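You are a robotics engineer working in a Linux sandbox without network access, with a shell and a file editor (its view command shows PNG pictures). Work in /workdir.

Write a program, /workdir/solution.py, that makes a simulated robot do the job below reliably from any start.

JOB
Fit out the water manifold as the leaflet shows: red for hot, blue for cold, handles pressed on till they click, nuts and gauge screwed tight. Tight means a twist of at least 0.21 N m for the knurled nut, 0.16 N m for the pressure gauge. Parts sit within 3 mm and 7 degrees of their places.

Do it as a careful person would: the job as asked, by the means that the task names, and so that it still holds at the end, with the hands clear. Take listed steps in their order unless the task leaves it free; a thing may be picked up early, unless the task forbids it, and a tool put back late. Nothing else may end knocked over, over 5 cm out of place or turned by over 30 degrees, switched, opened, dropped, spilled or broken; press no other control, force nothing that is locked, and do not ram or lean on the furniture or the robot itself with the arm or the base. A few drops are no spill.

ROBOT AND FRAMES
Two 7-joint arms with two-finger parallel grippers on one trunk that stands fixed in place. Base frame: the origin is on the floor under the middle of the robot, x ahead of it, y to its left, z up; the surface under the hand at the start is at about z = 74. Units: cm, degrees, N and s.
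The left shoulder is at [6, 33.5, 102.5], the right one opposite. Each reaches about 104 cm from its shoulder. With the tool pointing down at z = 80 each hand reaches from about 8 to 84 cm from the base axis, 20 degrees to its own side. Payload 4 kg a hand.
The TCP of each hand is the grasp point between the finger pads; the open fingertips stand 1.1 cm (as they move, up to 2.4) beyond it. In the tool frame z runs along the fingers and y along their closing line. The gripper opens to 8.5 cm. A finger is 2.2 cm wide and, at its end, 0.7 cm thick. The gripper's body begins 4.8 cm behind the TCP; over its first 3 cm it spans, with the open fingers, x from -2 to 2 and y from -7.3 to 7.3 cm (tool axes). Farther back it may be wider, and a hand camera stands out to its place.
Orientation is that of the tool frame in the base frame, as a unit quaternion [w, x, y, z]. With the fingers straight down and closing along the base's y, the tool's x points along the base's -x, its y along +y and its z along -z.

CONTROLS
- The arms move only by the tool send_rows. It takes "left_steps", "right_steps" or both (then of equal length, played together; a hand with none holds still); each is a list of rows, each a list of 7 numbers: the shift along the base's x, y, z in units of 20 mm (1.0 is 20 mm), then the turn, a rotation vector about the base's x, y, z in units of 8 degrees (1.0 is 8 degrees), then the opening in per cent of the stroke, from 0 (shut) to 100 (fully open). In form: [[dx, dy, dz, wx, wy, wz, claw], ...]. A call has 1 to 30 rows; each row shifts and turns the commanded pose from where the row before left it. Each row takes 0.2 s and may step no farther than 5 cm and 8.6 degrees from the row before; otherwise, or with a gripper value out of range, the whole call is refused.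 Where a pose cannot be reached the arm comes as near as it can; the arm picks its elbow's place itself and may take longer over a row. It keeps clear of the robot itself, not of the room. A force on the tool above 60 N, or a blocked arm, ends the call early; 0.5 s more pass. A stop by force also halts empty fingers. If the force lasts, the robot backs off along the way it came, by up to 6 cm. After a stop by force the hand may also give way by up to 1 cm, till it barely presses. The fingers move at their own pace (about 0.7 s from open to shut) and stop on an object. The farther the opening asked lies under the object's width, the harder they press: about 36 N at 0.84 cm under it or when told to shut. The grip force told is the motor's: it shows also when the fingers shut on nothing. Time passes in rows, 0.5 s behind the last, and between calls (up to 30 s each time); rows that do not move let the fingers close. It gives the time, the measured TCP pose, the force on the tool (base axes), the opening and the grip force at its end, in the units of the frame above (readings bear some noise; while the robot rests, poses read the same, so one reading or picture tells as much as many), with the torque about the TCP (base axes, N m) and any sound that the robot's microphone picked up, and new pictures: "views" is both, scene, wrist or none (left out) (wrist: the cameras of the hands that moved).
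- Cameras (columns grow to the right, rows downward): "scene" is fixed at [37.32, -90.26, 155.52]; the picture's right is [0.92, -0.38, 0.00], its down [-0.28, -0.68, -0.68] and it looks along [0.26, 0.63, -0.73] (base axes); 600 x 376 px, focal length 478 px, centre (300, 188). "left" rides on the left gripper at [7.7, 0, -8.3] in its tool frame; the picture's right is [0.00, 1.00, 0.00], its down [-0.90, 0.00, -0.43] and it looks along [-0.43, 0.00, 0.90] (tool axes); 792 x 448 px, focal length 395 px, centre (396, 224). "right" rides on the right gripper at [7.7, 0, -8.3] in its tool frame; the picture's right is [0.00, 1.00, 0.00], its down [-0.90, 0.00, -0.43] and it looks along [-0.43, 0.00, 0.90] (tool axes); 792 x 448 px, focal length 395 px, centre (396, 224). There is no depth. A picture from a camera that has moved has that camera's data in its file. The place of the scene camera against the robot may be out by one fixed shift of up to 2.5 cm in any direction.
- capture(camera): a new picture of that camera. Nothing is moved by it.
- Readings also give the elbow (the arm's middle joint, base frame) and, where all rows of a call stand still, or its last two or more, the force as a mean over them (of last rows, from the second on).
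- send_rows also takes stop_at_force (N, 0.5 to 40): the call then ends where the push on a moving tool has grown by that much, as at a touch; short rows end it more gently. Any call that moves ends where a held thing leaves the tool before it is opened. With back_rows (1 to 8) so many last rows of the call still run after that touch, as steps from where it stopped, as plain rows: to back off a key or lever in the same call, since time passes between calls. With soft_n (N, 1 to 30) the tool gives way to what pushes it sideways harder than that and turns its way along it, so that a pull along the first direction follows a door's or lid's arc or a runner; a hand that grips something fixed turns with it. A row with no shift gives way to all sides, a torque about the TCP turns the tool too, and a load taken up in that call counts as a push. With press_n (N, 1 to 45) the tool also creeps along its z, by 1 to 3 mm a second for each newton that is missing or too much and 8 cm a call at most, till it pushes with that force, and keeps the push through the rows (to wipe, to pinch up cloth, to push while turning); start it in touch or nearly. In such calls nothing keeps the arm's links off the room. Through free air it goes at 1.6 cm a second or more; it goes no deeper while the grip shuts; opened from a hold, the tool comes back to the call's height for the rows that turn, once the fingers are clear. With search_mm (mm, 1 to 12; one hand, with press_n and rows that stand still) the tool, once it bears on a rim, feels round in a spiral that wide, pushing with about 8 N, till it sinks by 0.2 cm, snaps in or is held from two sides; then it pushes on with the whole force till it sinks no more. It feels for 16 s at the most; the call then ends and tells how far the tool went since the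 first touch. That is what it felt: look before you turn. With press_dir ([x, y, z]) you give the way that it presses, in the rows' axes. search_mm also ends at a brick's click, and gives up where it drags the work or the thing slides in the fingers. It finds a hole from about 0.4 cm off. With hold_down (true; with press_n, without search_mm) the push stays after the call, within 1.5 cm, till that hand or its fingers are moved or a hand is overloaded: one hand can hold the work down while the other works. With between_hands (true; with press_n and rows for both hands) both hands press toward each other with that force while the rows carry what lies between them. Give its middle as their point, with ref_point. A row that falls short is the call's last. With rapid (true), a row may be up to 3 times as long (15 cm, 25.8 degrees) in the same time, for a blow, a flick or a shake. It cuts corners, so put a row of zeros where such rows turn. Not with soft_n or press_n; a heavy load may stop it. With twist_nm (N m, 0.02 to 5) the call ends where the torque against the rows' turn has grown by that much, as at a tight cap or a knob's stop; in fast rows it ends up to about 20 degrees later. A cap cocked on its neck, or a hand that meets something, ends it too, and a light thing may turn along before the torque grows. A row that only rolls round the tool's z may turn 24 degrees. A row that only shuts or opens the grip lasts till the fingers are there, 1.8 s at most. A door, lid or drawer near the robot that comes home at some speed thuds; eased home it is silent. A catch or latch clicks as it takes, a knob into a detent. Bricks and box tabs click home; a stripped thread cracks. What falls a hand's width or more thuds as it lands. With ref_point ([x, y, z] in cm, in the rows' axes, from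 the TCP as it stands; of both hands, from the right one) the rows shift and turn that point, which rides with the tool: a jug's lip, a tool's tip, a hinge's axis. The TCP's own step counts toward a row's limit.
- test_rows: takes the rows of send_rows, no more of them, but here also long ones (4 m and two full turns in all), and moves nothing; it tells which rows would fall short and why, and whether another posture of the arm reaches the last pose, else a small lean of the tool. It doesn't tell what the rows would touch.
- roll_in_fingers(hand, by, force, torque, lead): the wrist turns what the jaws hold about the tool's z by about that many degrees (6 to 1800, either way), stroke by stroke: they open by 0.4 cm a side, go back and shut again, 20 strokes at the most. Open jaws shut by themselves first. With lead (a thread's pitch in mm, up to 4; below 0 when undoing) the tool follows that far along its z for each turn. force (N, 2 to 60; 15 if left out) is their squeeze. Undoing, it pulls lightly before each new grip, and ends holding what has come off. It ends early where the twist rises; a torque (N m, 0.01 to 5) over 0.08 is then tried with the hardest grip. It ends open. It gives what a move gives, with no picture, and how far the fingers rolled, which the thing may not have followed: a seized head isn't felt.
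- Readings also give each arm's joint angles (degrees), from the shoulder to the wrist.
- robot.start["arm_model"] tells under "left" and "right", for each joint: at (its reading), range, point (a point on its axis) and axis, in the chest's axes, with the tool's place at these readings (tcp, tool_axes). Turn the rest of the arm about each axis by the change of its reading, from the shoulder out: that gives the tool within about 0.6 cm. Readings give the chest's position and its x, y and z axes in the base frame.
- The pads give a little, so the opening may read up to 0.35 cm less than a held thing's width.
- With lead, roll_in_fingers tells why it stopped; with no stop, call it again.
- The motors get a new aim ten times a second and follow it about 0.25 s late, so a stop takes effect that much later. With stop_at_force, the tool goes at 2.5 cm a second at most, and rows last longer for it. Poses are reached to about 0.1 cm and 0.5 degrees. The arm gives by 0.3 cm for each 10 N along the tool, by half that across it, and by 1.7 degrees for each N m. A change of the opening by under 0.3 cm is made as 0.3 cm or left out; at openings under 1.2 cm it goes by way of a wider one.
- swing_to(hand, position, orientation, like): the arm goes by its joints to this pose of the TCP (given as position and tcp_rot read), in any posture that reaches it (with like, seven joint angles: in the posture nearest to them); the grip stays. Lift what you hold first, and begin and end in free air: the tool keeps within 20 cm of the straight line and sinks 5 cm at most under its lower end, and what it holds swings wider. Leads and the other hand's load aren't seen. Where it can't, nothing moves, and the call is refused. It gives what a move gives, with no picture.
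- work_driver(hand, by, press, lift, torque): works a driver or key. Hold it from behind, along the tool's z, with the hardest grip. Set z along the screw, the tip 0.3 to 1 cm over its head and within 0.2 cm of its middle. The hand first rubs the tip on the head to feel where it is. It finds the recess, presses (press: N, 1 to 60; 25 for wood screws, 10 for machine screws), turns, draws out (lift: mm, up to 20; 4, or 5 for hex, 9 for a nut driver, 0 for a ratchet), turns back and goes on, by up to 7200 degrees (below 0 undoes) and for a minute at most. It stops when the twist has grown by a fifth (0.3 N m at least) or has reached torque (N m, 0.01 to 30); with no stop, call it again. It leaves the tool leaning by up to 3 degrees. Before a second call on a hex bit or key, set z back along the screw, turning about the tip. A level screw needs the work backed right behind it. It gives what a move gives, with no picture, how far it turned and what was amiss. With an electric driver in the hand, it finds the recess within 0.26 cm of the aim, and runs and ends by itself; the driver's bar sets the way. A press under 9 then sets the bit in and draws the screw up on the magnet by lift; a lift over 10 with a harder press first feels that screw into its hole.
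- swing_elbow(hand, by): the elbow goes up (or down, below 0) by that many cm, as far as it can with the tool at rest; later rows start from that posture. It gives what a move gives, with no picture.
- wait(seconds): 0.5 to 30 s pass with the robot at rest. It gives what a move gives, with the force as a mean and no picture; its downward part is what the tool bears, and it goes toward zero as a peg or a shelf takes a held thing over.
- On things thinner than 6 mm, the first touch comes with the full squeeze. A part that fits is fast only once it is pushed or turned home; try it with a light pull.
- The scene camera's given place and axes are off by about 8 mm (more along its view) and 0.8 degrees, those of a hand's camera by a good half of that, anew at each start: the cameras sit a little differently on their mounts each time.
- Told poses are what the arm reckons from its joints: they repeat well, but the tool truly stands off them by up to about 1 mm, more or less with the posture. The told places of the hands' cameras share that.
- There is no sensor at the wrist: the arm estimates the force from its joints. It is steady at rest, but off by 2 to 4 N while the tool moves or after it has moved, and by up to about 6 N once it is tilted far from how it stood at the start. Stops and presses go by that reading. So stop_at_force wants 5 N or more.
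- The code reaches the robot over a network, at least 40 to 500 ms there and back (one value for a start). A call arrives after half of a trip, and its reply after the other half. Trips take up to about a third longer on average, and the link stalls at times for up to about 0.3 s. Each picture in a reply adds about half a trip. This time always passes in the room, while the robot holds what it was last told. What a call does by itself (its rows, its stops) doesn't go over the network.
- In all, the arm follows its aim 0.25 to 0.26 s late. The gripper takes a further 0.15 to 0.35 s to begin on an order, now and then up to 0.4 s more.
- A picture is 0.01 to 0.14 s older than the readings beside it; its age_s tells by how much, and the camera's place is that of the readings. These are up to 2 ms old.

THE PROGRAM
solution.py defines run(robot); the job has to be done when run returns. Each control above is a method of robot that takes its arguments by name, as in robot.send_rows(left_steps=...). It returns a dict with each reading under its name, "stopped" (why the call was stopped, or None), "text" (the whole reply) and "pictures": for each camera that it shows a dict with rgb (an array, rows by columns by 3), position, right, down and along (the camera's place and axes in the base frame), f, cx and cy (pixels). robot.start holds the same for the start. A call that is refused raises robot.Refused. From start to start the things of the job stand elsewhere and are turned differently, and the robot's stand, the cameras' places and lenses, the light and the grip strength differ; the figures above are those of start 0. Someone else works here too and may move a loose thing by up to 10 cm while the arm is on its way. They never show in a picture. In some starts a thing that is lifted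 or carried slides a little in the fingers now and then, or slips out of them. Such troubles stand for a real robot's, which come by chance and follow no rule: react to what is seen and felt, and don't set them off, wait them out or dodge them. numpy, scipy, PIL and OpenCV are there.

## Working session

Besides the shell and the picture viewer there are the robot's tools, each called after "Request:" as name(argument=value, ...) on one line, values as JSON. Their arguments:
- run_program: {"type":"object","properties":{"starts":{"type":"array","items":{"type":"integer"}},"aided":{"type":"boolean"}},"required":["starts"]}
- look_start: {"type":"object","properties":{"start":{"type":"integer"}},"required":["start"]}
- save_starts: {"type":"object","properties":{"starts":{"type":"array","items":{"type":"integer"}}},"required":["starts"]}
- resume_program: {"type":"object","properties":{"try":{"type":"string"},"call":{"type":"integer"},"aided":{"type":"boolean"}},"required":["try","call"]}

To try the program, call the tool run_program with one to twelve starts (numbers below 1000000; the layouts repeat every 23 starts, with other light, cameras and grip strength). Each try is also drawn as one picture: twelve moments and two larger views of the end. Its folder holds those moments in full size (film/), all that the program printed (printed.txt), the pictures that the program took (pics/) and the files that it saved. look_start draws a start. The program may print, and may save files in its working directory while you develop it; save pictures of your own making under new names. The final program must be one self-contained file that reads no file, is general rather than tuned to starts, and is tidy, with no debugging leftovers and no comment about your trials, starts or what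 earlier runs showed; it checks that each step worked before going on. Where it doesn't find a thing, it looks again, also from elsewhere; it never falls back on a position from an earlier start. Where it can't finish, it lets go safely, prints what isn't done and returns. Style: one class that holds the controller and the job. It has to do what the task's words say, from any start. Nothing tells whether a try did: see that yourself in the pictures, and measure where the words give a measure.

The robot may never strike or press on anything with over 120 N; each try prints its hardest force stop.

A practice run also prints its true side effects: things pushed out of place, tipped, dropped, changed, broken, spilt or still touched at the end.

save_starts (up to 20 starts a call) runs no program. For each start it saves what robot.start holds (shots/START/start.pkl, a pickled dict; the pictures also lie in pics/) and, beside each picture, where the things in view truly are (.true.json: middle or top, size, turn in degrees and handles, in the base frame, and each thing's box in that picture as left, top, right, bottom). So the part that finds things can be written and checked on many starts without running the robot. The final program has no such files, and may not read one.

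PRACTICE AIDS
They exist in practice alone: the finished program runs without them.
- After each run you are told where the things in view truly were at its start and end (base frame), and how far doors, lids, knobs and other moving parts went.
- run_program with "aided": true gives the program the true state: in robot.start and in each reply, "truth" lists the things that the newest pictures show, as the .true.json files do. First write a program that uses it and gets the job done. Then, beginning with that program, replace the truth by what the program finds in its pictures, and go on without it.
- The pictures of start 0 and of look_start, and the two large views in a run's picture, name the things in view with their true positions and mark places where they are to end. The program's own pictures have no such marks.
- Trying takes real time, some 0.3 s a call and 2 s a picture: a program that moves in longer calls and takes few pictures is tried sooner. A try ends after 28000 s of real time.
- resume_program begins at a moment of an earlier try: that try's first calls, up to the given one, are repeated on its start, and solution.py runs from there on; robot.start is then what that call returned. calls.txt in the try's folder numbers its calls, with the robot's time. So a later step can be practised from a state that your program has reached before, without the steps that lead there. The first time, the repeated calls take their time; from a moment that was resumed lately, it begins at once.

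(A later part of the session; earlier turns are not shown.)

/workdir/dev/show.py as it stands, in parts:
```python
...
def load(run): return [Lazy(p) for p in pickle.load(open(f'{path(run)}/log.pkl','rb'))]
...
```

Request:
run_program(starts=[364,358], aided=true)

```text
start 364: the program ran to its end; ended at 186 s after 69 calls; force stops 0; side effects: none; picture: runs/035_start364/film.png
truly, at the start (base frame, cm): red pipe middle [55.5, 3.7, 78.1], turned -90.0 degrees; ferrule middle [39.7, -37.3, 74.5], turned 155.0 degrees; red pipe middle [65.5, 3.7, 78.1], turned -90.0 degrees; ferrule middle [70.7, -53.4, 74.5], turned 63.0 degrees; blue pipe middle [70.5, 3.7, 78.1], turned -90.0 degrees; ferrule middle [51.1, -41.1, 74.5], turned 85.0 degrees; blue pipe middle [60.5, 3.7, 78.1], turned -90.0 degrees; ferrule middle [50.3, -33.7, 74.5], turned 136.0 degrees; knurled nut middle [44.1, -20.6, 75.2], turned 124.0 degrees; red valve handle middle [59.7, -46.4, 74.8], turned -166.0 degrees; knurled nut middle [84.9, 10.4, 75.2], turned -125.0 degrees; red valve handle middle [74.2, -44.0, 74.8], turned 46.0 degrees; knurled nut middle [48.4, -28.3, 75.2], turned 102.0 degrees; blue valve handle middle [52.0, -20.0, 74.8], turned 115.0 degrees; knurled nut middle [81.4, -31.4, 75.2], turned 153.0 degrees; blue valve handle middle [81.0, -40.1, 74.8], turned -29.0 degrees
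truly, at the end (base frame, cm): red pipe middle [55.5, 3.7, 78.1], turned -90.0 degrees; ferrule middle [39.7, -37.3, 74.5], turned 155.0 degrees; red pipe middle [65.5, 3.7, 78.1], turned -90.0 degrees; ferrule middle [70.7, -53.4, 74.5], turned 63.0 degrees; blue pipe middle [70.5, 3.7, 78.1], turned -90.0 degrees; ferrule middle [51.1, -41.1, 74.5], turned 85.0 degrees; blue pipe middle [60.5, 3.7, 78.1], turned -90.0 degrees; ferrule middle [50.3, -33.7, 74.5], turned 136.0 degrees; knurled nut middle [44.1, -20.6, 75.2], turned 124.0 degrees; red valve handle middle [59.7, -46.4, 74.8], turned -166.0 degrees; knurled nut middle [84.9, 10.4, 75.2], turned -125.0 degrees; red valve handle middle [74.2, -44.0, 74.8], turned 46.0 degrees; knurled nut middle [48.4, -28.3, 75.2], turned 102.0 degrees; blue valve handle middle [52.0, -20.0, 74.8], turned 115.0 degrees; knurled nut middle [81.4, -31.4, 75.2], turned 153.0 degrees; blue valve handle middle [81.0, -40.1, 74.8], turned -29.0 degrees
Not done: the red handle at [ 68.3 -12.7  81.3]
Not done: the red handle at [ 68.3 -19.3  81.3]
Not done: the blue handle at [ 68.3 -27.7  81.3]
Not done: the blue handle at [ 68.3 -34.3  81.3]
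Not done: the plain gauge at [ 73.  -23.5  82.2]
Not done: the red pipe at [ 62.5 -12.7  82.2]
Not done: the red pipe at [ 62.5 -19.3  82.2]
Not done: the blue pipe at [ 62.5 -27.7  82.2]
Not done: the blue pipe at [ 62.5 -34.3  82.2]
Not done: the brass ferrule at [ 62.5 -12.7  81. ]
Not done: the brass ferrule at [ 62.5 -19.3  81. ]
Not done: the brass ferrule at [ 62.5 -27.7  81. ]
Not done: the brass ferrule at [ 62.5 -34.3  81. ]
Not done: the plain nut at [ 62.5 -12.7  81.2]
Not done: the plain nut at [ 62.5 -19.3  81.2]
Not done: the plain nut at [ 62.5 -27.7  81.2]
Not done: the plain nut at [ 62.5 -34.3  81.2]

start 358: the program crashed; ended at 161 s after 76 calls; force stops 0; side effects: none; picture: runs/035_start358/film.png
truly, at the start (base frame, cm): red pipe middle [50.5, 8.7, 78.1], turned -90.0 degrees; ferrule middle [49.6, -13.8, 74.5], turned 163.0 degrees; red pipe middle [60.5, 8.7, 78.1], turned -90.0 degrees; ferrule middle [72.6, -36.6, 74.5], turned -156.0 degrees; blue pipe middle [65.5, 8.7, 78.1], turned -90.0 degrees; ferrule middle [81.8, -43.0, 74.5], turned -63.0 degrees; blue pipe middle [55.5, 8.7, 78.1], turned -90.0 degrees; ferrule middle [75.9, -28.1, 74.5], turned -7.0 degrees; knurled nut middle [43.8, 10.1, 75.2], turned 31.0 degrees; red valve handle middle [47.5, -37.0, 74.8], turned 79.0 degrees; knurled nut middle [48.3, -4.7, 75.2], turned 141.0 degrees; red valve handle middle [71.3, -42.3, 74.8], turned 59.0 degrees; knurled nut middle [75.0, -1.3, 75.2], turned -31.0 degrees; blue valve handle middle [47.6, -22.1, 74.8], turned 37.0 degrees; knurled nut middle [76.2, 7.0, 75.2], turned 177.0 degrees; blue valve handle middle [58.7, -37.0, 74.8], turned 176.0 degrees
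truly, at the end (base frame, cm): red pipe middle [57.5, -7.7, 82.2], turned -75.0 degrees; ferrule middle [49.6, -13.8, 74.5], turned 163.0 degrees; red pipe middle [57.5, -14.3, 82.2], turned -90.0 degrees; ferrule middle [72.6, -36.6, 74.5], turned -156.0 degrees; blue pipe middle [57.5, -29.3, 82.2], turned -120.0 degrees; ferrule middle [81.8, -43.0, 74.5], turned -63.0 degrees; blue pipe middle [57.5, -22.7, 82.2], turned -89.0 degrees; ferrule middle [75.9, -28.1, 74.5], turned -7.0 degrees; knurled nut middle [43.8, 10.1, 75.2], turned 31.0 degrees; red valve handle middle [47.5, -37.0, 74.8], turned 79.0 degrees; knurled nut middle [48.3, -4.7, 75.2], turned 141.0 degrees; red valve handle middle [71.3, -42.3, 74.8], turned 59.0 degrees; knurled nut middle [75.0, -1.3, 75.2], turned -31.0 degrees; blue valve handle middle [47.6, -22.1, 74.8], turned 37.0 degrees; knurled nut middle [76.2, 7.0, 75.2], turned 177.0 degrees; blue valve handle middle [58.7, -37.0, 74.8], turned 176.0 degrees
Not done: the red handle at [63.3 -7.8 81.3]
Not done: the red handle at [ 63.3 -14.4  81.3]
Not done: the blue handle at [ 63.3 -22.8  81.3]
Not done: the blue handle at [ 63.2 -29.4  81.3]
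Not done: the plain gauge at [ 68.  -18.6  82.2]
Not done: the brass ferrule at [57.5 -7.8 81. ]
Not done: the brass ferrule at [ 57.4 -14.4  81. ]
Not done: the brass ferrule at [ 57.4 -22.8  81. ]
Not done: the brass ferrule at [ 57.4 -29.4  81. ]
Not done: the plain nut at [57.5 -7.8 81.2]
Not done: the plain nut at [ 57.4 -14.4  81.2]
Not done: the plain nut at [ 57.4 -22.8  81.2]
Not done: the plain nut at [ 57.4 -29.4  81.2]
Traceback (most recent call last):
  File "solution.py", line 1778, in run
    pickle.dump({k:v for k,v in vars(f).items() if k not in('robot','log','notes','reading','troubles')},open('state.pkl','wb'))
    ~~~~~~~~~~~^^^^^^^^^^^^^^^^^^^^^^^^^^^^^^^^^^^^^^^^^^^^^^^^^^^^^^^^^^^^^^^^^^^^^^^^^^^^^^^^^^^^^^^^^^^^^^^^^^^^^^^^^^^^^^^^^
AttributeError: Can't get local object 'job.<locals>.np_'
```

```bash
cd /workdir && grep "\] J \|RAISED\|pick \|set_down" runs/035_start364/notes.txt | cut -c1-150; python - <<'E'
import pickle,numpy as np
C=pickle.load(open('runs/035_start364/calls.pkl','rb'))
print([(i,np.round(C[i-1]['right_joint angles'][:3]).tolist()) for i,c in enumerate(C) if c['name']=='swing_to' and i>3])
E
grep "install " runs/035_start358/notes.txt | cut -c1-90
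```

```text
[27 t102 v21] J [91.2, -27.2, 90.4, 129.5, 16.7, 39.3, 43.8]
[37 t126 v22] pick  => True | tcp [ 39.32 -37.4   76.68] w 2.23
[37 t126 v22] J [-7.9, 36.9, -4.0, 119.9, 10.4, 31.1, 10.2]
[39 t130 v22] J [8.2, 45.3, -2.4, 73.7, 2.0, 61.2, -10.6]
[43 t136 v22] set_down  => None | tcp [ 39.23 -37.4   76.69] w 3.4
[43 t136 v22] J [-8.0, 36.8, -3.8, 119.9, 9.6, 31.2, 11.2]
[49 t148 v25] J [92.2, -30.7, 87.7, 129.4, 23.4, 41.2, 35.7]
[55 t159 v26] pick  => True | tcp [ 39.2  -37.38  76.64] w 2.23
[55 t159 v26] J [150.3, -40.4, 150.4, 121.5, 38.6, 35.9, -14.2]
[58 t165 v26] J [166.5, -51.1, 138.6, 75.2, 34.2, 66.0, -30.9]
[63 t174 v26] set_down  => None | tcp [ 39.31 -37.37  76.54] w 3.4
[63 t174 v26] J [144.6, -43.8, 141.1, 121.0, 46.6, 40.9, -22.2]
[(30, [138.0, -15.0, 138.0]), (65, [126.0, -19.0, 119.0])]
[29 t86 v14] install (pipe[57.45 -7.75 82.2 ] l0) => True | tcp [57.39 -7.73 90.67] w 2.24
[29 t86 v14] install (pipe[ 57.44 -14.35  82.2 ] l0) => False | tcp [57.39 -7.73 90.67] w 
[45 t111 v16] install (pipe[ 57.43 -22.75  82.2 ] l0) => True | tcp [ 57.41 -22.76  90.66]
[61 t136 v18] install (pipe[ 57.43 -29.35  82.2 ] l0) => True | tcp [ 57.52 -29.43  90.72]
[75 t159 v20] install (pipe[ 57.44 -14.35  82.2 ] l0) => True | tcp [ 57.4  -14.29  90.67]
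```

```bash
cd /workdir && cp dev/main.py solution.py && cp dev/main.py dev/main_final1.py && python -c "import solution" && grep -n "truth\|open(\|pickle\|print(\|sleep\|TODO" solution.py; grep -n "^\s*#" solution.py | grep -v -- "-----" | cut -c1-110 | wc -l; wc -l solution.py
```

```text
301:def footprint(points):
962:        table = footprint(np.c_[MAP_X[top], MAP_Y[top]])
963:        self.board = footprint(placed(self.manifold, manifold_solids()[0]))
977:        cells = footprint(solid)
997:        return widened(np.any([footprint(corners(part)) for part in parts] + [np.zeros(MAP_X.shape, bool)], 0), margin)
1712:            print(f"Stopped: {trouble}")
1715:            print(f"Not done: the {site.colour} {site.kind} at {site.centre.round(1)}")
1718:                print(f"Not tight: the {part.kind} at {part.centre.round(1)}")
14
1722 solution.py
```

Request:
run_program(starts=[400,401,402,403,404,405,406,407,408,409,410,411])

```text
start 400: the program ran to its end; ended at 1603 s after 704 calls; force stops 0; side effects: none; picture: runs/036_start400/film.png
truly, at the start (base frame, cm): red pipe middle [55.5, 3.7, 78.1], turned -90.0 degrees; ferrule middle [61.5, -50.2, 74.5], turned 43.0 degrees; red pipe middle [65.5, 3.7, 78.1], turned -90.0 degrees; ferrule middle [46.0, -35.9, 74.5], turned 7.0 degrees; blue pipe middle [70.5, 3.7, 78.1], turned -90.0 degrees; ferrule middle [79.9, -13.3, 74.5], turned -170.0 degrees; blue pipe middle [60.5, 3.7, 78.1], turned -90.0 degrees; ferrule middle [52.6, -24.7, 74.5], turned 156.0 degrees; knurled nut middle [41.2, -7.8, 75.2], turned 55.0 degrees; red valve handle middle [56.2, -17.4, 74.8], turned 64.0 degrees; knurled nut middle [49.3, 3.2, 75.2], turned -23.0 degrees; red valve handle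 middle [63.8, -44.6, 74.8], turned -19.0 degrees; knurled nut middle [67.9, 10.7, 75.2], turned -118.0 degrees; blue valve handle middle [80.5, -29.8, 74.8], turned -38.0 degrees; knurled nut middle [79.1, -4.7, 75.2], turned 99.0 degrees; blue valve handle middle [50.3, -33.3, 74.8], turned 168.0 degrees
truly, at the end (base frame, cm): red pipe middle [62.5, -12.7, 82.2], turned -138.0 degrees; red pipe middle [62.5, -19.3, 82.2], turned -90.0 degrees; blue pipe middle [62.5, -34.3, 82.2], turned -104.0 degrees; blue pipe middle [62.5, -27.7, 82.2], turned -89.0 degrees; knurled nut middle [62.5, -12.7, 80.7], turned 82.0 degrees; red valve handle middle [68.3, -19.3, 81.3], turned -90.0 degrees; knurled nut middle [62.5, -19.3, 80.7], turned -41.0 degrees; red valve handle middle [68.3, -12.7, 81.3], turned -90.0 degrees; knurled nut middle [62.5, -27.7, 80.7], turned 165.0 degrees; blue valve handle middle [68.3, -34.3, 81.3], turned -90.0 degrees; knurled nut middle [62.5, -34.3, 80.7], turned -123.0 degrees; blue valve handle middle [68.3, -27.7, 81.3], turned -90.0 degrees; pressure gauge middle [73.0, -23.5, 81.7], turned 15.0 degrees; manifold leaflet middle [94.8, -23.6, 87.3], turned -92.0 degrees; leg socket middle [55.5, 65.8, 75.8], turned -90.0 degrees; leg socket middle [55.5, 74.6, 75.8], turned -90.0 degrees

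start 401: the program ran to its end; ended at 1383 s after 600 calls; force stops 0; side effects: none; picture: runs/036_start401/film.png
truly, at the start (base frame, cm): red pipe middle [55.5, 3.7, 78.1], turned -90.0 degrees; ferrule middle [55.8, -43.4, 74.5], turned -158.0 degrees; red pipe middle [65.5, 3.7, 78.1], turned -90.0 degrees; ferrule middle [50.2, -40.3, 74.5], turned 66.0 degrees; blue pipe middle [70.5, 3.7, 78.1], turned -90.0 degrees; ferrule middle [79.2, -29.7, 74.5], turned 132.0 degrees; blue pipe middle [60.5, 3.7, 78.1], turned -90.0 degrees; ferrule middle [74.2, -44.4, 74.5], turned -100.0 degrees; knurled nut middle [51.3, -12.8, 75.2], turned 93.0 degrees; red valve handle middle [78.2, -47.7, 74.8], turned 178.0 degrees; knurled nut middle [78.3, -5.3, 75.2], turned 98.0 degrees; red valve handle middle [68.5, -53.9, 74.8], turned 30.0 degrees; knurled nut middle [62.2, -3.3, 75.2], turned -31.0 degrees; blue valve handle middle [61.5, -44.7, 74.8], turned 22.0 degrees; knurled nut middle [51.4, -19.3, 75.2], turned 157.0 degrees; blue valve handle middle [56.0, -50.6, 74.8], turned 178.0 degrees
truly, at the end (base frame, cm): red pipe middle [62.5, -12.7, 82.2], turned -138.0 degrees; red pipe middle [62.5, -19.3, 82.2], turned -91.0 degrees; ferrule middle [62.6, -12.7, 81.0], turned 66.0 degrees; blue pipe middle [62.5, -34.3, 82.2], turned -105.0 degrees; ferrule middle [62.5, -34.3, 81.0], turned 131.0 degrees; blue pipe middle [62.5, -27.7, 82.2], turned -90.0 degrees; ferrule middle [62.5, -27.7, 81.0], turned -56.0 degrees; knurled nut middle [62.5, -19.3, 80.7], turned 86.0 degrees; red valve handle middle [68.3, -19.3, 81.3], turned -90.0 degrees; knurled nut middle [62.5, -34.3, 80.7], turned 95.0 degrees; red valve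 handle middle [68.3, -12.7, 81.3], turned -90.0 degrees; knurled nut middle [62.5, -12.7, 80.7], turned -3.0 degrees; blue valve handle middle [68.3, -34.3, 81.3], turned -90.0 degrees; knurled nut middle [62.5, -27.7, 80.7], turned 125.0 degrees; blue valve handle middle [68.3, -27.7, 81.3], turned 90.0 degrees; pressure gauge middle [73.0, -23.5, 81.7], turned -45.0 degrees

start 402: the program ran to its end; ended at 1410 s after 616 calls; force stops 0; side effects: none; picture: runs/036_start402/film.png
truly, at the start (base frame, cm): red pipe middle [50.5, 3.7, 78.1], turned -90.0 degrees; ferrule middle [47.4, -26.9, 74.5], turned -119.0 degrees; red pipe middle [60.5, 3.7, 78.1], turned -90.0 degrees; ferrule middle [49.6, -46.0, 74.5], turned -23.0 degrees; blue pipe middle [65.5, 3.7, 78.1], turned -90.0 degrees; ferrule middle [44.3, -21.6, 74.5], turned -16.0 degrees; blue pipe middle [55.5, 3.7, 78.1], turned -90.0 degrees; ferrule middle [54.5, -44.1, 74.5], turned 162.0 degrees; knurled nut middle [55.8, 11.8, 75.2], turned -81.0 degrees; red valve handle middle [73.4, -19.5, 74.8], turned -23.0 degrees; knurled nut middle [35.6, -13.3, 75.2], turned 13.0 degrees; red valve handle middle [56.5, -50.2, 74.8], turned 14.0 degrees; knurled nut middle [73.6, -4.6, 75.2], turned 80.0 degrees; blue valve handle middle [50.3, -18.5, 74.8], turned 178.0 degrees; knurled nut middle [46.7, -2.9, 75.2], turned 84.0 degrees; blue valve handle middle [68.7, -46.8, 74.8], turned -79.0 degrees
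truly, at the end (base frame, cm): red pipe middle [57.5, -12.7, 82.2], turned -135.0 degrees; ferrule middle [57.6, -27.7, 81.0], turned -149.0 degrees; red pipe middle [57.6, -19.3, 82.2], turned -90.0 degrees; blue pipe middle [57.5, -34.3, 82.2], turned -88.0 degrees; ferrule middle [57.6, -34.3, 81.0], turned -17.0 degrees; blue pipe middle [57.6, -27.7, 82.2], turned -91.0 degrees; knurled nut middle [57.5, -19.3, 80.7], turned -176.0 degrees; red valve handle middle [63.3, -19.3, 81.3], turned 90.0 degrees; knurled nut middle [57.5, -27.7, 80.7], turned 11.0 degrees; red valve handle middle [63.3, -12.7, 81.3], turned -90.0 degrees; knurled nut middle [57.5, -34.3, 80.7], turned 77.0 degrees; blue valve handle middle [63.3, -34.3, 81.3], turned -90.0 degrees; knurled nut middle [57.5, -12.7, 80.7], turned 112.0 degrees; blue valve handle middle [63.3, -27.7, 81.3], turned -90.0 degrees; pressure gauge middle [68.0, -23.5, 81.7], turned -49.0 degrees; leg socket middle [50.5, 65.8, 75.8], turned -90.0 degrees

start 403: the program ran to its end; ended at 1553 s after 584 calls; force stops 0; side effects: none; picture: runs/036_start403/film.png
truly, at the start (base frame, cm): red pipe middle [50.5, 3.7, 78.1], turned -90.0 degrees; ferrule middle [51.5, -17.2, 74.5], turned -178.0 degrees; red pipe middle [60.5, 3.7, 78.1], turned -90.0 degrees; ferrule middle [60.8, -42.8, 74.5], turned -149.0 degrees; blue pipe middle [65.5, 3.7, 78.1], turned -90.0 degrees; ferrule middle [75.8, -31.7, 74.5], turned 81.0 degrees; blue pipe middle [55.5, 3.7, 78.1], turned -90.0 degrees; ferrule middle [46.2, -26.6, 74.5], turned -97.0 degrees; knurled nut middle [44.9, -4.7, 75.2], turned 12.0 degrees; red valve handle middle [41.7, -44.3, 74.8], turned -103.0 degrees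; knurled nut middle [56.8, 10.8, 75.2], turned 104.0 degrees; red valve handle middle [35.8, -46.9, 74.8], turned -2.0 degrees; knurled nut middle [40.4, -20.3, 75.2], turned 88.0 degrees; blue valve handle middle [52.3, -26.6, 74.8], turned 143.0 degrees; knurled nut middle [63.4, 10.9, 75.2], turned -68.0 degrees; blue valve handle middle [70.5, -50.0, 74.8], turned -92.0 degrees
truly, at the end (base frame, cm): red pipe middle [57.5, -12.7, 82.2], turned -136.0 degrees; ferrule middle [57.6, -34.3, 81.0], turned -178.0 degrees; red pipe middle [57.6, -19.3, 82.2], turned -89.0 degrees; ferrule middle [57.6, -12.7, 81.0], turned -149.0 degrees; blue pipe middle [57.5, -34.3, 82.2], turned -91.0 degrees; blue pipe middle [57.5, -27.7, 82.2], turned -115.0 degrees; ferrule middle [57.6, -19.3, 81.0], turned -127.0 degrees; knurled nut middle [57.5, -12.7, 80.7], turned 40.0 degrees; red valve handle middle [63.3, -19.3, 81.3], turned 90.0 degrees; knurled nut middle [57.5, -19.3, 80.7], turned 43.0 degrees; red valve handle middle [63.3, -12.7, 81.3], turned -90.0 degrees; knurled nut middle [57.5, -27.7, 80.7], turned 57.0 degrees; blue valve handle middle [63.3, -34.3, 81.3], turned -90.0 degrees; knurled nut middle [57.5, -34.3, 80.7], turned -77.0 degrees; blue valve handle middle [63.3, -27.7, 81.3], turned -90.0 degrees; pressure gauge middle [68.0, -23.5, 81.7], turned 109.0 degrees

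start 404: the program ran to its end; ended at 1564 s after 614 calls; force stops 0; side effects: none; picture: runs/036_start404/film.png
truly, at the start (base frame, cm): red pipe middle [50.5, 8.7, 78.1], turned -90.0 degrees; ferrule middle [49.6, -13.8, 74.5], turned 163.0 degrees; red pipe middle [60.5, 8.7, 78.1], turned -90.0 degrees; ferrule middle [72.6, -36.6, 74.5], turned -156.0 degrees; blue pipe middle [65.5, 8.7, 78.1], turned -90.0 degrees; ferrule middle [81.8, -43.0, 74.5], turned -63.0 degrees; blue pipe middle [55.5, 8.7, 78.1], turned -90.0 degrees; ferrule middle [75.9, -28.1, 74.5], turned -7.0 degrees; knurled nut middle [43.8, 10.1, 75.2], turned 31.0 degrees; red valve handle middle [47.5, -37.0, 74.8], turned 79.0 degrees; knurled nut middle [48.3, -4.7, 75.2], turned 141.0 degrees; red valve handle middle [71.3, -42.3, 74.8], turned 59.0 degrees; knurled nut middle [75.0, -1.3, 75.2], turned -31.0 degrees; blue valve handle middle [47.6, -22.1, 74.8], turned 37.0 degrees; knurled nut middle [76.2, 7.0, 75.2], turned 177.0 degrees; blue valve handle middle [58.7, -37.0, 74.8], turned 176.0 degrees
truly, at the end (base frame, cm): red pipe middle [57.5, -7.7, 82.2], turned -136.0 degrees; ferrule middle [57.6, -14.3, 81.0], turned -152.0 degrees; red pipe middle [57.6, -14.3, 82.2], turned -91.0 degrees; ferrule middle [57.6, -7.7, 81.0], turned -142.0 degrees; blue pipe middle [57.5, -29.3, 82.2], turned -120.0 degrees; ferrule middle [57.6, -29.4, 81.0], turned -153.0 degrees; blue pipe middle [57.5, -22.8, 82.2], turned -51.0 degrees; ferrule middle [57.5, -22.8, 81.0], turned -50.0 degrees; knurled nut middle [57.5, -7.7, 80.7], turned 59.0 degrees; red valve handle middle [63.3, -7.7, 81.3], turned -90.0 degrees; knurled nut middle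 [57.5, -14.3, 80.7], turned 132.0 degrees; red valve handle middle [63.3, -14.3, 81.3], turned -90.0 degrees; knurled nut middle [57.5, -22.7, 80.7], turned -93.0 degrees; blue valve handle middle [63.3, -22.7, 81.3], turned -90.0 degrees; knurled nut middle [57.5, -29.3, 80.7], turned -129.0 degrees; blue valve handle middle [63.3, -29.3, 81.3], turned 90.0 degrees

start 405: the program ran to its end; ended at 1623 s after 637 calls; force stops 0; side effects: none; picture: runs/036_start405/film.png
truly, at the start (base frame, cm): red pipe middle [50.5, 3.7, 78.1], turned -90.0 degrees; ferrule middle [58.6, -41.0, 74.5], turned -17.0 degrees; red pipe middle [60.5, 3.7, 78.1], turned -90.0 degrees; ferrule middle [54.3, -54.8, 74.5], turned -40.0 degrees; blue pipe middle [65.5, 3.7, 78.1], turned -90.0 degrees; ferrule middle [50.6, -50.3, 74.5], turned -150.0 degrees; blue pipe middle [55.5, 3.7, 78.1], turned -90.0 degrees; ferrule middle [47.4, -21.3, 74.5], turned 44.0 degrees; knurled nut middle [50.8, -28.9, 75.2], turned 7.0 degrees; red valve handle middle [72.8, -47.6, 74.8], turned 150.0 degrees; knurled nut middle [53.8, -3.0, 75.2], turned -22.0 degrees; red valve handle middle [52.2, -44.6, 74.8], turned -146.0 degrees; knurled nut middle [46.1, -2.6, 75.2], turned 69.0 degrees; blue valve handle middle [37.5, -46.2, 74.8], turned -27.0 degrees; knurled nut middle [43.9, 5.0, 75.2], turned -152.0 degrees; blue valve handle middle [88.0, -48.8, 74.8], turned -121.0 degrees
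truly, at the end (base frame, cm): red pipe middle [57.5, -12.7, 82.2], turned -134.0 degrees; ferrule middle [57.6, -34.3, 81.0], turned 74.0 degrees; red pipe middle [57.5, -19.3, 82.2], turned -89.0 degrees; blue pipe middle [57.5, -34.3, 82.2], turned -90.0 degrees; blue pipe middle [57.5, -27.7, 82.2], turned -91.0 degrees; ferrule middle [57.5, -27.7, 81.0], turned 74.0 degrees; knurled nut middle [57.5, -34.3, 80.7], turned -38.0 degrees; red valve handle middle [63.3, -19.3, 81.3], turned -90.0 degrees; knurled nut middle [57.5, -12.7, 80.7], turned 6.0 degrees; red valve handle middle [63.3, -12.7, 81.3], turned -90.0 degrees; knurled nut middle [57.5, -27.7, 80.7], turned 55.0 degrees; blue valve handle middle [63.3, -27.7, 81.3], turned -90.0 degrees; knurled nut middle [57.5, -19.3, 80.7], turned -168.0 degrees; blue valve handle middle [63.3, -34.3, 81.3], turned 90.0 degrees; pressure gauge middle [68.0, -23.5, 81.7], turned 121.0 degrees; manifold leaflet middle [89.3, -20.4, 87.3], turned -93.0 degrees

start 406: the program ran to its end; ended at 1445 s after 576 calls; force stops 0; side effects: none; picture: runs/036_start406/film.png
truly, at the start (base frame, cm): red pipe middle [50.5, 8.7, 78.1], turned -90.0 degrees; ferrule middle [76.7, -43.7, 74.5], turned -132.0 degrees; red pipe middle [60.5, 8.7, 78.1], turned -90.0 degrees; ferrule middle [49.3, -22.3, 74.5], turned -115.0 degrees; blue pipe middle [65.5, 8.7, 78.1], turned -90.0 degrees; ferrule middle [41.2, -33.1, 74.5], turned -105.0 degrees; blue pipe middle [55.5, 8.7, 78.1], turned -90.0 degrees; ferrule middle [58.6, -41.6, 74.5], turned -35.0 degrees; knurled nut middle [80.3, 10.7, 75.2], turned -170.0 degrees; red valve handle middle [43.9, -40.5, 74.8], turned -109.0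 degrees; knurled nut middle [75.4, 1.6, 75.2], turned -93.0 degrees; red valve handle middle [75.4, -28.5, 74.8], turned 93.0 degrees; knurled nut middle [53.6, 1.8, 75.2], turned -96.0 degrees; blue valve handle middle [47.0, -48.8, 74.8], turned 96.0 degrees; knurled nut middle [64.5, 14.0, 75.2], turned 172.0 degrees; blue valve handle middle [64.1, -46.1, 74.8], turned 84.0 degrees
truly, at the end (base frame, cm): red pipe middle [57.5, -7.7, 82.2], turned -130.0 degrees; red pipe middle [57.6, -14.3, 82.2], turned -90.0 degrees; blue pipe middle [57.5, -29.3, 82.2], turned -121.0 degrees; blue pipe middle [57.5, -22.7, 82.2], turned -87.0 degrees; knurled nut middle [57.5, -29.3, 80.7], turned -173.0 degrees; red valve handle middle [63.3, -7.7, 81.3], turned 90.0 degrees; knurled nut middle [57.5, -22.7, 80.7], turned -124.0 degrees; red valve handle middle [63.3, -14.3, 81.3], turned -90.0 degrees; knurled nut middle [57.5, -7.7, 80.7], turned -70.0 degrees; blue valve handle middle [63.3, -22.7, 81.3], turned -90.0 degrees; knurled nut middle [57.5, -14.3, 80.7], turned 124.0 degrees; blue valve handle middle [63.3, -29.3, 81.3], turned -90.0 degrees; pressure gauge middle [68.0, -18.5, 81.7], turned -82.0 degrees; leg socket middle [50.5, 70.8, 75.8], turned -90.0 degrees; manifold leaflet middle [89.5, -18.0, 87.3], turned -89.0 degrees; locking pin middle [49.5, 33.4, 76.7], turned -90.0 degrees

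start 407: the program ran to its end; ended at 1465 s after 629 calls; force stops 0; side effects: none; picture: runs/036_start407/film.png
truly, at the start (base frame, cm): red pipe middle [50.5, 3.7, 78.1], turned -90.0 degrees; ferrule middle [76.3, -35.7, 74.5], turned 67.0 degrees; red pipe middle [60.5, 3.7, 78.1], turned -90.0 degrees; ferrule middle [41.3, -21.7, 74.5], turned -18.0 degrees; blue pipe middle [65.5, 3.7, 78.1], turned -90.0 degrees; ferrule middle [40.6, -31.7, 74.5], turned -162.0 degrees; blue pipe middle [55.5, 3.7, 78.1], turned -90.0 degrees; ferrule middle [36.6, -36.3, 74.5], turned -131.0 degrees; knurled nut middle [75.1, -15.7, 75.2], turned -3.0 degrees; red valve handle middle [54.1, -40.3, 74.8], turned -159.0 degrees; knurled nut middle [48.6, -24.5, 75.2], turned -134.0 degrees; red valve handle middle [75.7, -44.1, 74.8], turned -100.0 degrees; knurled nut middle [85.8, 5.7, 75.2], turned -50.0 degrees; blue valve handle middle [48.2, -31.2, 74.8], turned 160.0 degrees; knurled nut middle [33.1, -3.3, 75.2], turned 51.0 degrees; blue valve handle middle [60.8, -49.3, 74.8], turned 13.0 degrees
truly, at the end (base frame, cm): red pipe middle [57.5, -12.7, 82.2], turned -131.0 degrees; red pipe middle [57.6, -19.3, 82.2], turned -89.0 degrees; blue pipe middle [57.5, -34.3, 82.2], turned -90.0 degrees; blue pipe middle [57.5, -27.7, 82.2], turned -114.0 degrees; knurled nut middle [57.5, -27.7, 80.7], turned -41.0 degrees; red valve handle middle [63.3, -19.3, 81.3], turned -90.0 degrees; knurled nut middle [57.5, -19.3, 80.7], turned -164.0 degrees; red valve handle middle [63.3, -12.7, 81.3], turned 90.0 degrees; knurled nut middle [57.5, -34.3, 80.7], turned -39.0 degrees; blue valve handle middle [63.3, -34.3, 81.3], turned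 -90.0 degrees; knurled nut middle [57.5, -12.7, 80.7], turned 71.0 degrees; blue valve handle middle [63.3, -27.7, 81.3], turned -90.0 degrees; pressure gauge middle [68.0, -23.5, 81.7], turned -29.0 degrees; leg socket middle [50.5, 65.8, 75.8], turned -90.0 degrees; manifold leaflet middle [90.0, -24.5, 87.3], turned -91.0 degrees; leg socket middle [50.5, 74.6, 75.8], turned -90.0 degrees

start 408: the program ran to its end; ended at 1411 s after 585 calls; force stops 0; side effects: none; picture: runs/036_start408/film.png
truly, at the start (base frame, cm): red pipe middle [55.5, 8.7, 78.1], turned -90.0 degrees; ferrule middle [52.5, -27.4, 74.5], turned -6.0 degrees; red pipe middle [65.5, 8.7, 78.1], turned -90.0 degrees; ferrule middle [75.3, -38.3, 74.5], turned -101.0 degrees; blue pipe middle [70.5, 8.7, 78.1], turned -90.0 degrees; ferrule middle [60.7, -48.2, 74.5], turned -133.0 degrees; blue pipe middle [60.5, 8.7, 78.1], turned -90.0 degrees; ferrule middle [52.5, -42.4, 74.5], turned 40.0 degrees; knurled nut middle [49.2, -7.9, 75.2], turned -101.0 degrees; red valve handle middle [73.5, -47.1, 74.8], turned 119.0 degrees; knurled nut middle [39.8, -8.6, 75.2], turned -96.0 degrees; red valve handle middle [79.1, -19.4, 74.8], turned 112.0 degrees; knurled nut middle [68.3, 0.9, 75.2], turned 148.0 degrees; blue valve handle middle [49.0, -33.3, 74.8], turned 76.0 degrees; knurled nut middle [63.0, 14.5, 75.2], turned -147.0 degrees; blue valve handle middle [81.3, -45.5, 74.8], turned 176.0 degrees
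truly, at the end (base frame, cm): red pipe middle [62.5, -7.7, 82.2], turned -149.0 degrees; red pipe middle [62.5, -14.3, 82.2], turned -121.0 degrees; blue pipe middle [62.5, -29.3, 82.2], turned -116.0 degrees; blue pipe middle [62.6, -22.7, 82.2], turned -89.0 degrees; knurled nut middle [62.5, -7.7, 80.7], turned -103.0 degrees; red valve handle middle [68.3, -7.7, 81.3], turned -90.0 degrees; knurled nut middle [62.5, -14.3, 80.7], turned -113.0 degrees; red valve handle middle [68.3, -14.3, 81.3], turned -90.0 degrees; knurled nut middle [62.5, -22.7, 80.7], turned 172.0 degrees; blue valve handle middle [68.3, -22.7, 81.3], turned -90.0 degrees; knurled nut middle [62.5, -29.3, 80.7], turned -179.0 degrees; blue valve handle middle [68.3, -29.3, 81.3], turned 90.0 degrees; pressure gauge middle [73.0, -18.5, 81.7], turned -133.0 degrees; manifold leaflet middle [94.6, -18.5, 87.3], turned -90.0 degrees; leg socket middle [55.5, 70.8, 75.8], turned -90.0 degrees; locking pin middle [54.5, 33.4, 76.7], turned -90.0 degrees

start 409: the program ran to its end; ended at 1523 s after 578 calls; force stops 0; side effects: none; picture: runs/036_start409/film.png
truly, at the start (base frame, cm): red pipe middle [50.5, 13.7, 78.1], turned -90.0 degrees; ferrule middle [81.2, -35.0, 74.5], turned -117.0 degrees; red pipe middle [60.5, 13.7, 78.1], turned -90.0 degrees; ferrule middle [63.9, -36.2, 74.5], turned 131.0 degrees; blue pipe middle [65.5, 13.7, 78.1], turned -90.0 degrees; ferrule middle [50.6, -37.4, 74.5], turned 110.0 degrees; blue pipe middle [55.5, 13.7, 78.1], turned -90.0 degrees; ferrule middle [59.3, -44.1, 74.5], turned 156.0 degrees; knurled nut middle [53.0, 5.5, 75.2], turned -2.0 degrees; red valve handle middle [91.2, -41.0, 74.8], turned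 -115.0 degrees; knurled nut middle [74.6, -2.2, 75.2], turned -173.0 degrees; red valve handle middle [83.7, -42.7, 74.8], turned -172.0 degrees; knurled nut middle [70.6, 5.7, 75.2], turned 124.0 degrees; blue valve handle middle [43.7, -40.6, 74.8], turned 84.0 degrees; knurled nut middle [45.8, 7.2, 75.2], turned 63.0 degrees; blue valve handle middle [73.7, -18.1, 74.8], turned 125.0 degrees
truly, at the end (base frame, cm): red pipe middle [57.5, -2.7, 82.2], turned -150.0 degrees; ferrule middle [57.5, -24.3, 81.0], turned 2.0 degrees; red pipe middle [57.5, -9.3, 82.2], turned -108.0 degrees; blue pipe middle [57.5, -24.3, 82.2], turned -120.0 degrees; blue pipe middle [57.5, -17.7, 82.2], turned -88.0 degrees; knurled nut middle [57.5, -2.7, 80.7], turned 26.0 degrees; red valve handle middle [63.3, -9.3, 81.3], turned 90.0 degrees; knurled nut middle [57.5, -24.3, 80.7], turned -159.0 degrees; red valve handle middle [63.3, -2.7, 81.3], turned 90.0 degrees; knurled nut middle [57.5, -17.7, 80.7], turned -158.0 degrees; blue valve handle middle [63.3, -17.7, 81.3], turned -90.0 degrees; knurled nut middle [57.5, -9.3, 80.7], turned 23.0 degrees; blue valve handle middle [63.3, -24.3, 81.3], turned -90.0 degrees; pressure gauge middle [68.0, -13.5, 81.7], turned -91.0 degrees; locking pin middle [49.5, 38.4, 76.7], turned -90.0 degrees; manifold leaflet middle [87.8, -10.7, 87.3], turned -91.0 degrees

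start 410: the program ran to its end; ended at 1456 s after 608 calls; force stops 0; side effects: none; picture: runs/036_start410/film.png
truly, at the start (base frame, cm): red pipe middle [55.5, 3.7, 78.1], turned -90.0 degrees; ferrule middle [39.7, -37.3, 74.5], turned 155.0 degrees; red pipe middle [65.5, 3.7, 78.1], turned -90.0 degrees; ferrule middle [70.7, -53.4, 74.5], turned 63.0 degrees; blue pipe middle [70.5, 3.7, 78.1], turned -90.0 degrees; ferrule middle [51.1, -41.1, 74.5], turned 85.0 degrees; blue pipe middle [60.5, 3.7, 78.1], turned -90.0 degrees; ferrule middle [50.3, -33.7, 74.5], turned 136.0 degrees; knurled nut middle [44.1, -20.6, 75.2], turned 124.0 degrees; red valve handle middle [59.7, -46.4, 74.8], turned -166.0 degrees; knurled nut middle [84.9, 10.4, 75.2], turned -125.0 degrees; red valve handle middle [74.1, -44.0, 74.8], turned 46.0 degrees; knurled nut middle [48.4, -28.3, 75.2], turned 102.0 degrees; blue valve handle middle [52.0, -20.0, 74.8], turned 115.0 degrees; knurled nut middle [81.4, -31.5, 75.2], turned 153.0 degrees; blue valve handle middle [81.0, -40.1, 74.8], turned -29.0 degrees
truly, at the end (base frame, cm): red pipe middle [62.5, -12.7, 82.2], turned -136.0 degrees; red pipe middle [62.5, -19.3, 82.2], turned -88.0 degrees; blue pipe middle [62.5, -34.3, 82.2], turned -102.0 degrees; blue pipe middle [62.5, -27.7, 82.2], turned -91.0 degrees; ferrule middle [62.6, -12.7, 81.0], turned 135.0 degrees; knurled nut middle [62.5, -19.3, 80.7], turned 107.0 degrees; red valve handle middle [68.3, -12.7, 81.3], turned 90.0 degrees; knurled nut middle [62.5, -34.3, 80.7], turned -127.0 degrees; red valve handle middle [68.3, -19.3, 81.3], turned -90.0 degrees; knurled nut middle [62.5, -12.7, 80.7], turned 130.0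 degrees; blue valve handle middle [68.3, -27.7, 81.3], turned -90.0 degrees; knurled nut middle [62.5, -27.7, 80.7], turned 106.0 degrees; blue valve handle middle [68.3, -34.3, 81.3], turned -90.0 degrees; pressure gauge middle [73.0, -23.5, 81.7], turned 12.0 degrees; leg socket middle [55.5, 65.8, 75.8], turned -90.0 degrees; manifold leaflet middle [95.3, -30.0, 87.3], turned -91.0 degrees

start 411: the program ran to its end; ended at 1617 s after 706 calls; force stops 0; side effects: none; picture: runs/036_start411/film.png
truly, at the start (base frame, cm): red pipe middle [50.5, 3.7, 78.1], turned -90.0 degrees; ferrule middle [65.2, -56.2, 74.5], turned 9.0 degrees; red pipe middle [60.5, 3.7, 78.1], turned -90.0 degrees; ferrule middle [42.6, -33.3, 74.5], turned 104.0 degrees; blue pipe middle [65.5, 3.7, 78.1], turned -90.0 degrees; ferrule middle [80.7, -49.2, 74.5], turned -98.0 degrees; blue pipe middle [55.5, 3.7, 78.1], turned -90.0 degrees; ferrule middle [45.9, -49.7, 74.5], turned 91.0 degrees; knurled nut middle [38.8, 3.2, 75.2], turned -66.0 degrees; red valve handle middle [51.5, -17.2, 74.8], turned -151.0 degrees; knurled nut middle [49.0, -32.5, 75.2], turned -81.0 degrees; red valve handle middle [73.3, -41.3, 74.8], turned -149.0 degrees; knurled nut middle [67.5, 10.0, 75.2], turned -107.0 degrees; blue valve handle middle [57.4, -48.8, 74.8], turned -177.0 degrees; knurled nut middle [76.5, -24.2, 75.2], turned -98.0 degrees; blue valve handle middle [46.6, -39.4, 74.8], turned 157.0 degrees
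truly, at the end (base frame, cm): red pipe middle [57.5, -12.7, 82.2], turned -135.0 degrees; red pipe middle [57.5, -19.3, 82.2], turned -90.0 degrees; blue pipe middle [57.5, -34.3, 82.2], turned -89.0 degrees; ferrule middle [57.6, -34.3, 81.0], turned -83.0 degrees; blue pipe middle [57.5, -27.7, 82.2], turned -88.0 degrees; knurled nut middle [57.5, -34.3, 80.7], turned -112.0 degrees; red valve handle middle [63.3, -19.3, 81.3], turned 90.0 degrees; knurled nut middle [57.5, -12.7, 80.7], turned -114.0 degrees; red valve handle middle [63.3, -12.7, 81.3], turned -90.0 degrees; knurled nut middle [57.5, -27.7, 80.7], turned 177.0 degrees; blue valve handle middle [63.3, -34.3, 81.3], turned -90.0 degrees; knurled nut middle [57.5, -19.3, 80.7], turned -97.0 degrees; blue valve handle middle [63.3, -27.7, 81.3], turned -90.0 degrees; pressure gauge middle [68.0, -23.5, 81.7], turned -83.0 degrees; manifold leaflet middle [89.6, -21.0, 87.3], turned -90.0 degrees; locking pin middle [49.5, 28.4, 76.7], turned -90.0 degrees
```

```bash
cd /workdir; cmp solution.py dev/main_final1.py && echo same; wc -l solution.py; ls runs | tail -15; ls runs/036_start404; for d in runs/036_start*; do echo "$d calls=$(wc -l < $d/calls.txt) printed=$(wc -c < $d/printed.txt)"; done; head -20 runs/036_start400/calls.txt
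```

```text
same
1722 solution.py
034_start364
035_start358
035_start364
036_start400
036_start401
036_start402
036_start403
036_start404
036_start405
036_start406
036_start407
036_start408
036_start409
036_start410
036_start411
calls.txt
film
film.png
pics
printed.txt
solution.py
runs/036_start400 calls=704 printed=0
runs/036_start401 calls=600 printed=0
runs/036_start402 calls=616 printed=0
runs/036_start403 calls=584 printed=0
runs/036_start404 calls=613 printed=0
runs/036_start405 calls=637 printed=0
runs/036_start406 calls=576 printed=0
runs/036_start407 calls=629 printed=0
runs/036_start408 calls=585 printed=0
runs/036_start409 calls=578 printed=0
runs/036_start410 calls=608 printed=0
runs/036_start411 calls=703 printed=0
1 14.8 s swing_to
2 22.4 s swing_to
3 24.4 s send_rows
4 26.4 s send_rows
5 28.5 s send_rows
6 30.9 s send_rows
7 33.2 s send_rows
8 35.3 s send_rows
9 37.5 s send_rows
10 39.8 s send_rows
11 44.5 s send_rows
12 48.0 s send_rows
13 51.5 s send_rows
14 54.5 s send_rows
15 68.0 s swing_elbow
16 72.2 s send_rows
17 73.2 s send_rows
18 74.5 s send_rows
19 75.8 s send_rows
20 77.7 s send_rows
```

View /workdir/runs/036_start404/film.png

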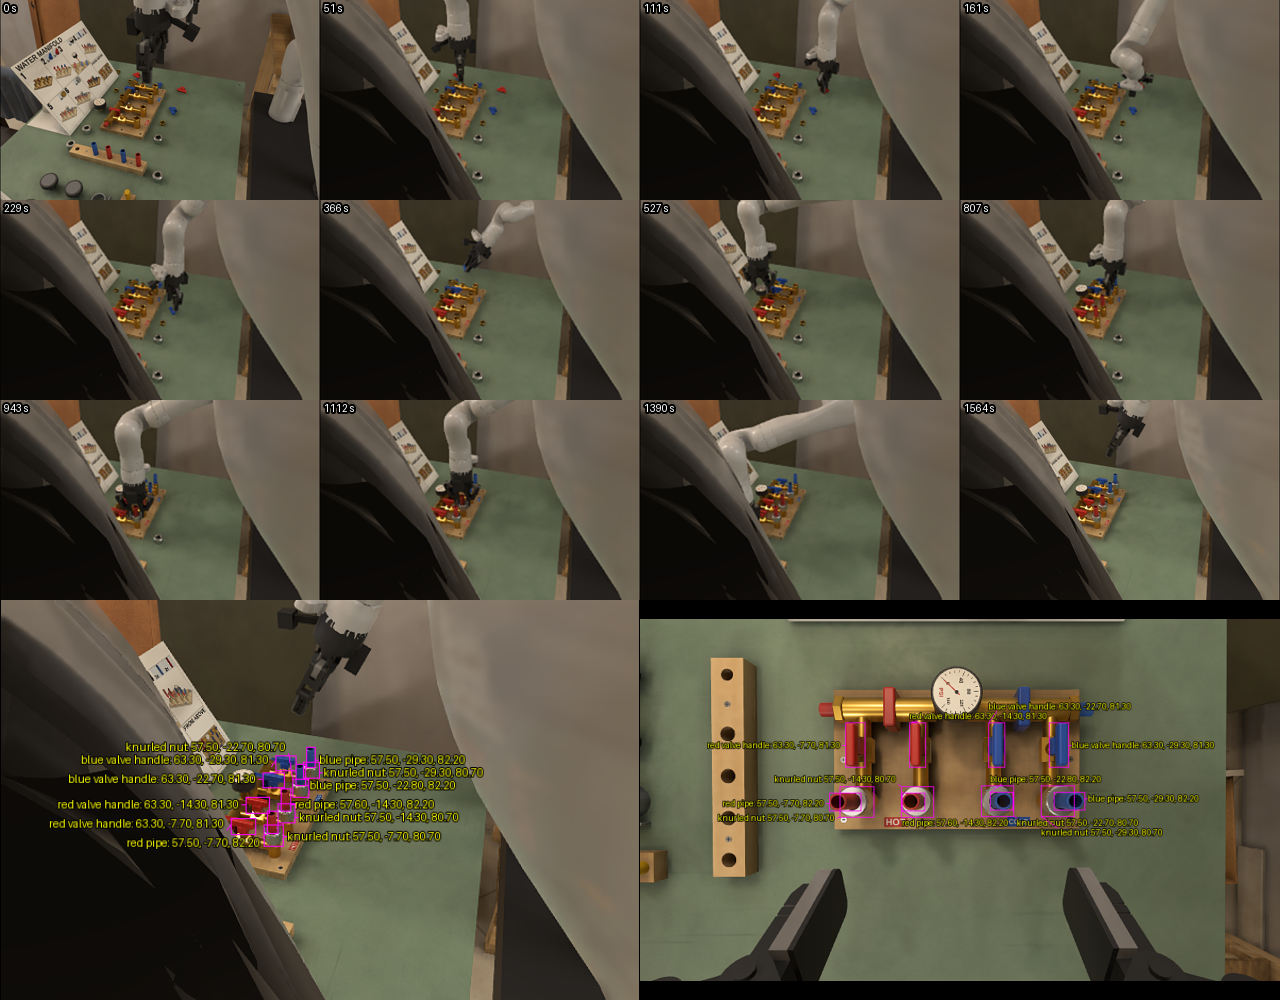

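```bash
cd /workdir; for d in runs/036_start*; do echo "$d: $(awk '{print $4}' $d/calls.txt | sort | uniq -c | tr '\n' ' ') last=$(tail -1 $d/calls.txt)"; done; awk 'NF>4' runs/036_start400/calls.txt | head -40; ls runs/036_start400/pics | wc -l; ls runs/036_start400/pics | head
```

```text
runs/036_start400:       8 roll_in_fingers     675 send_rows      19 swing_elbow       2 swing_to  last=704 1603.4 s send_rows
runs/036_start401:       6 roll_in_fingers     582 send_rows      10 swing_elbow       2 swing_to  last=600 1382.8 s send_rows
runs/036_start402:       8 roll_in_fingers     596 send_rows      10 swing_elbow       2 swing_to  last=616 1409.5 s send_rows
runs/036_start403:       5 roll_in_fingers     565 send_rows      12 swing_elbow       2 swing_to  last=584 1553.0 s send_rows
runs/036_start404:       6 roll_in_fingers     593 send_rows      10 swing_elbow       4 swing_to  last=613 1563.4 s send_rows
runs/036_start405:       6 roll_in_fingers     612 send_rows      15 swing_elbow       4 swing_to  last=637 1623.1 s send_rows
runs/036_start406:       5 roll_in_fingers     559 send_rows      10 swing_elbow       2 swing_to  last=576 1444.4 s send_rows
runs/036_start407:       5 roll_in_fingers     609 send_rows      13 swing_elbow       2 swing_to  last=629 1464.9 s send_rows
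runs/036_start408:       6 roll_in_fingers     566 send_rows      11 swing_elbow       2 swing_to  last=585 1411.2 s send_rows
runs/036_start409:       7 roll_in_fingers     559 send_rows      10 swing_elbow       2 swing_to  last=578 1523.1 s send_rows
runs/036_start410:       5 roll_in_fingers     588 send_rows      13 swing_elbow       2 swing_to  last=608 1455.7 s send_rows
runs/036_start411:      14 roll_in_fingers     671 send_rows      15 swing_elbow       3 swing_to  last=703 1617.1 s send_rows
152
000_left.json
000_left.png
000_right.json
000_right.png
000_scene.json
000_scene.png
005_right.json
005_right.png
006_right.json
006_right.png
```

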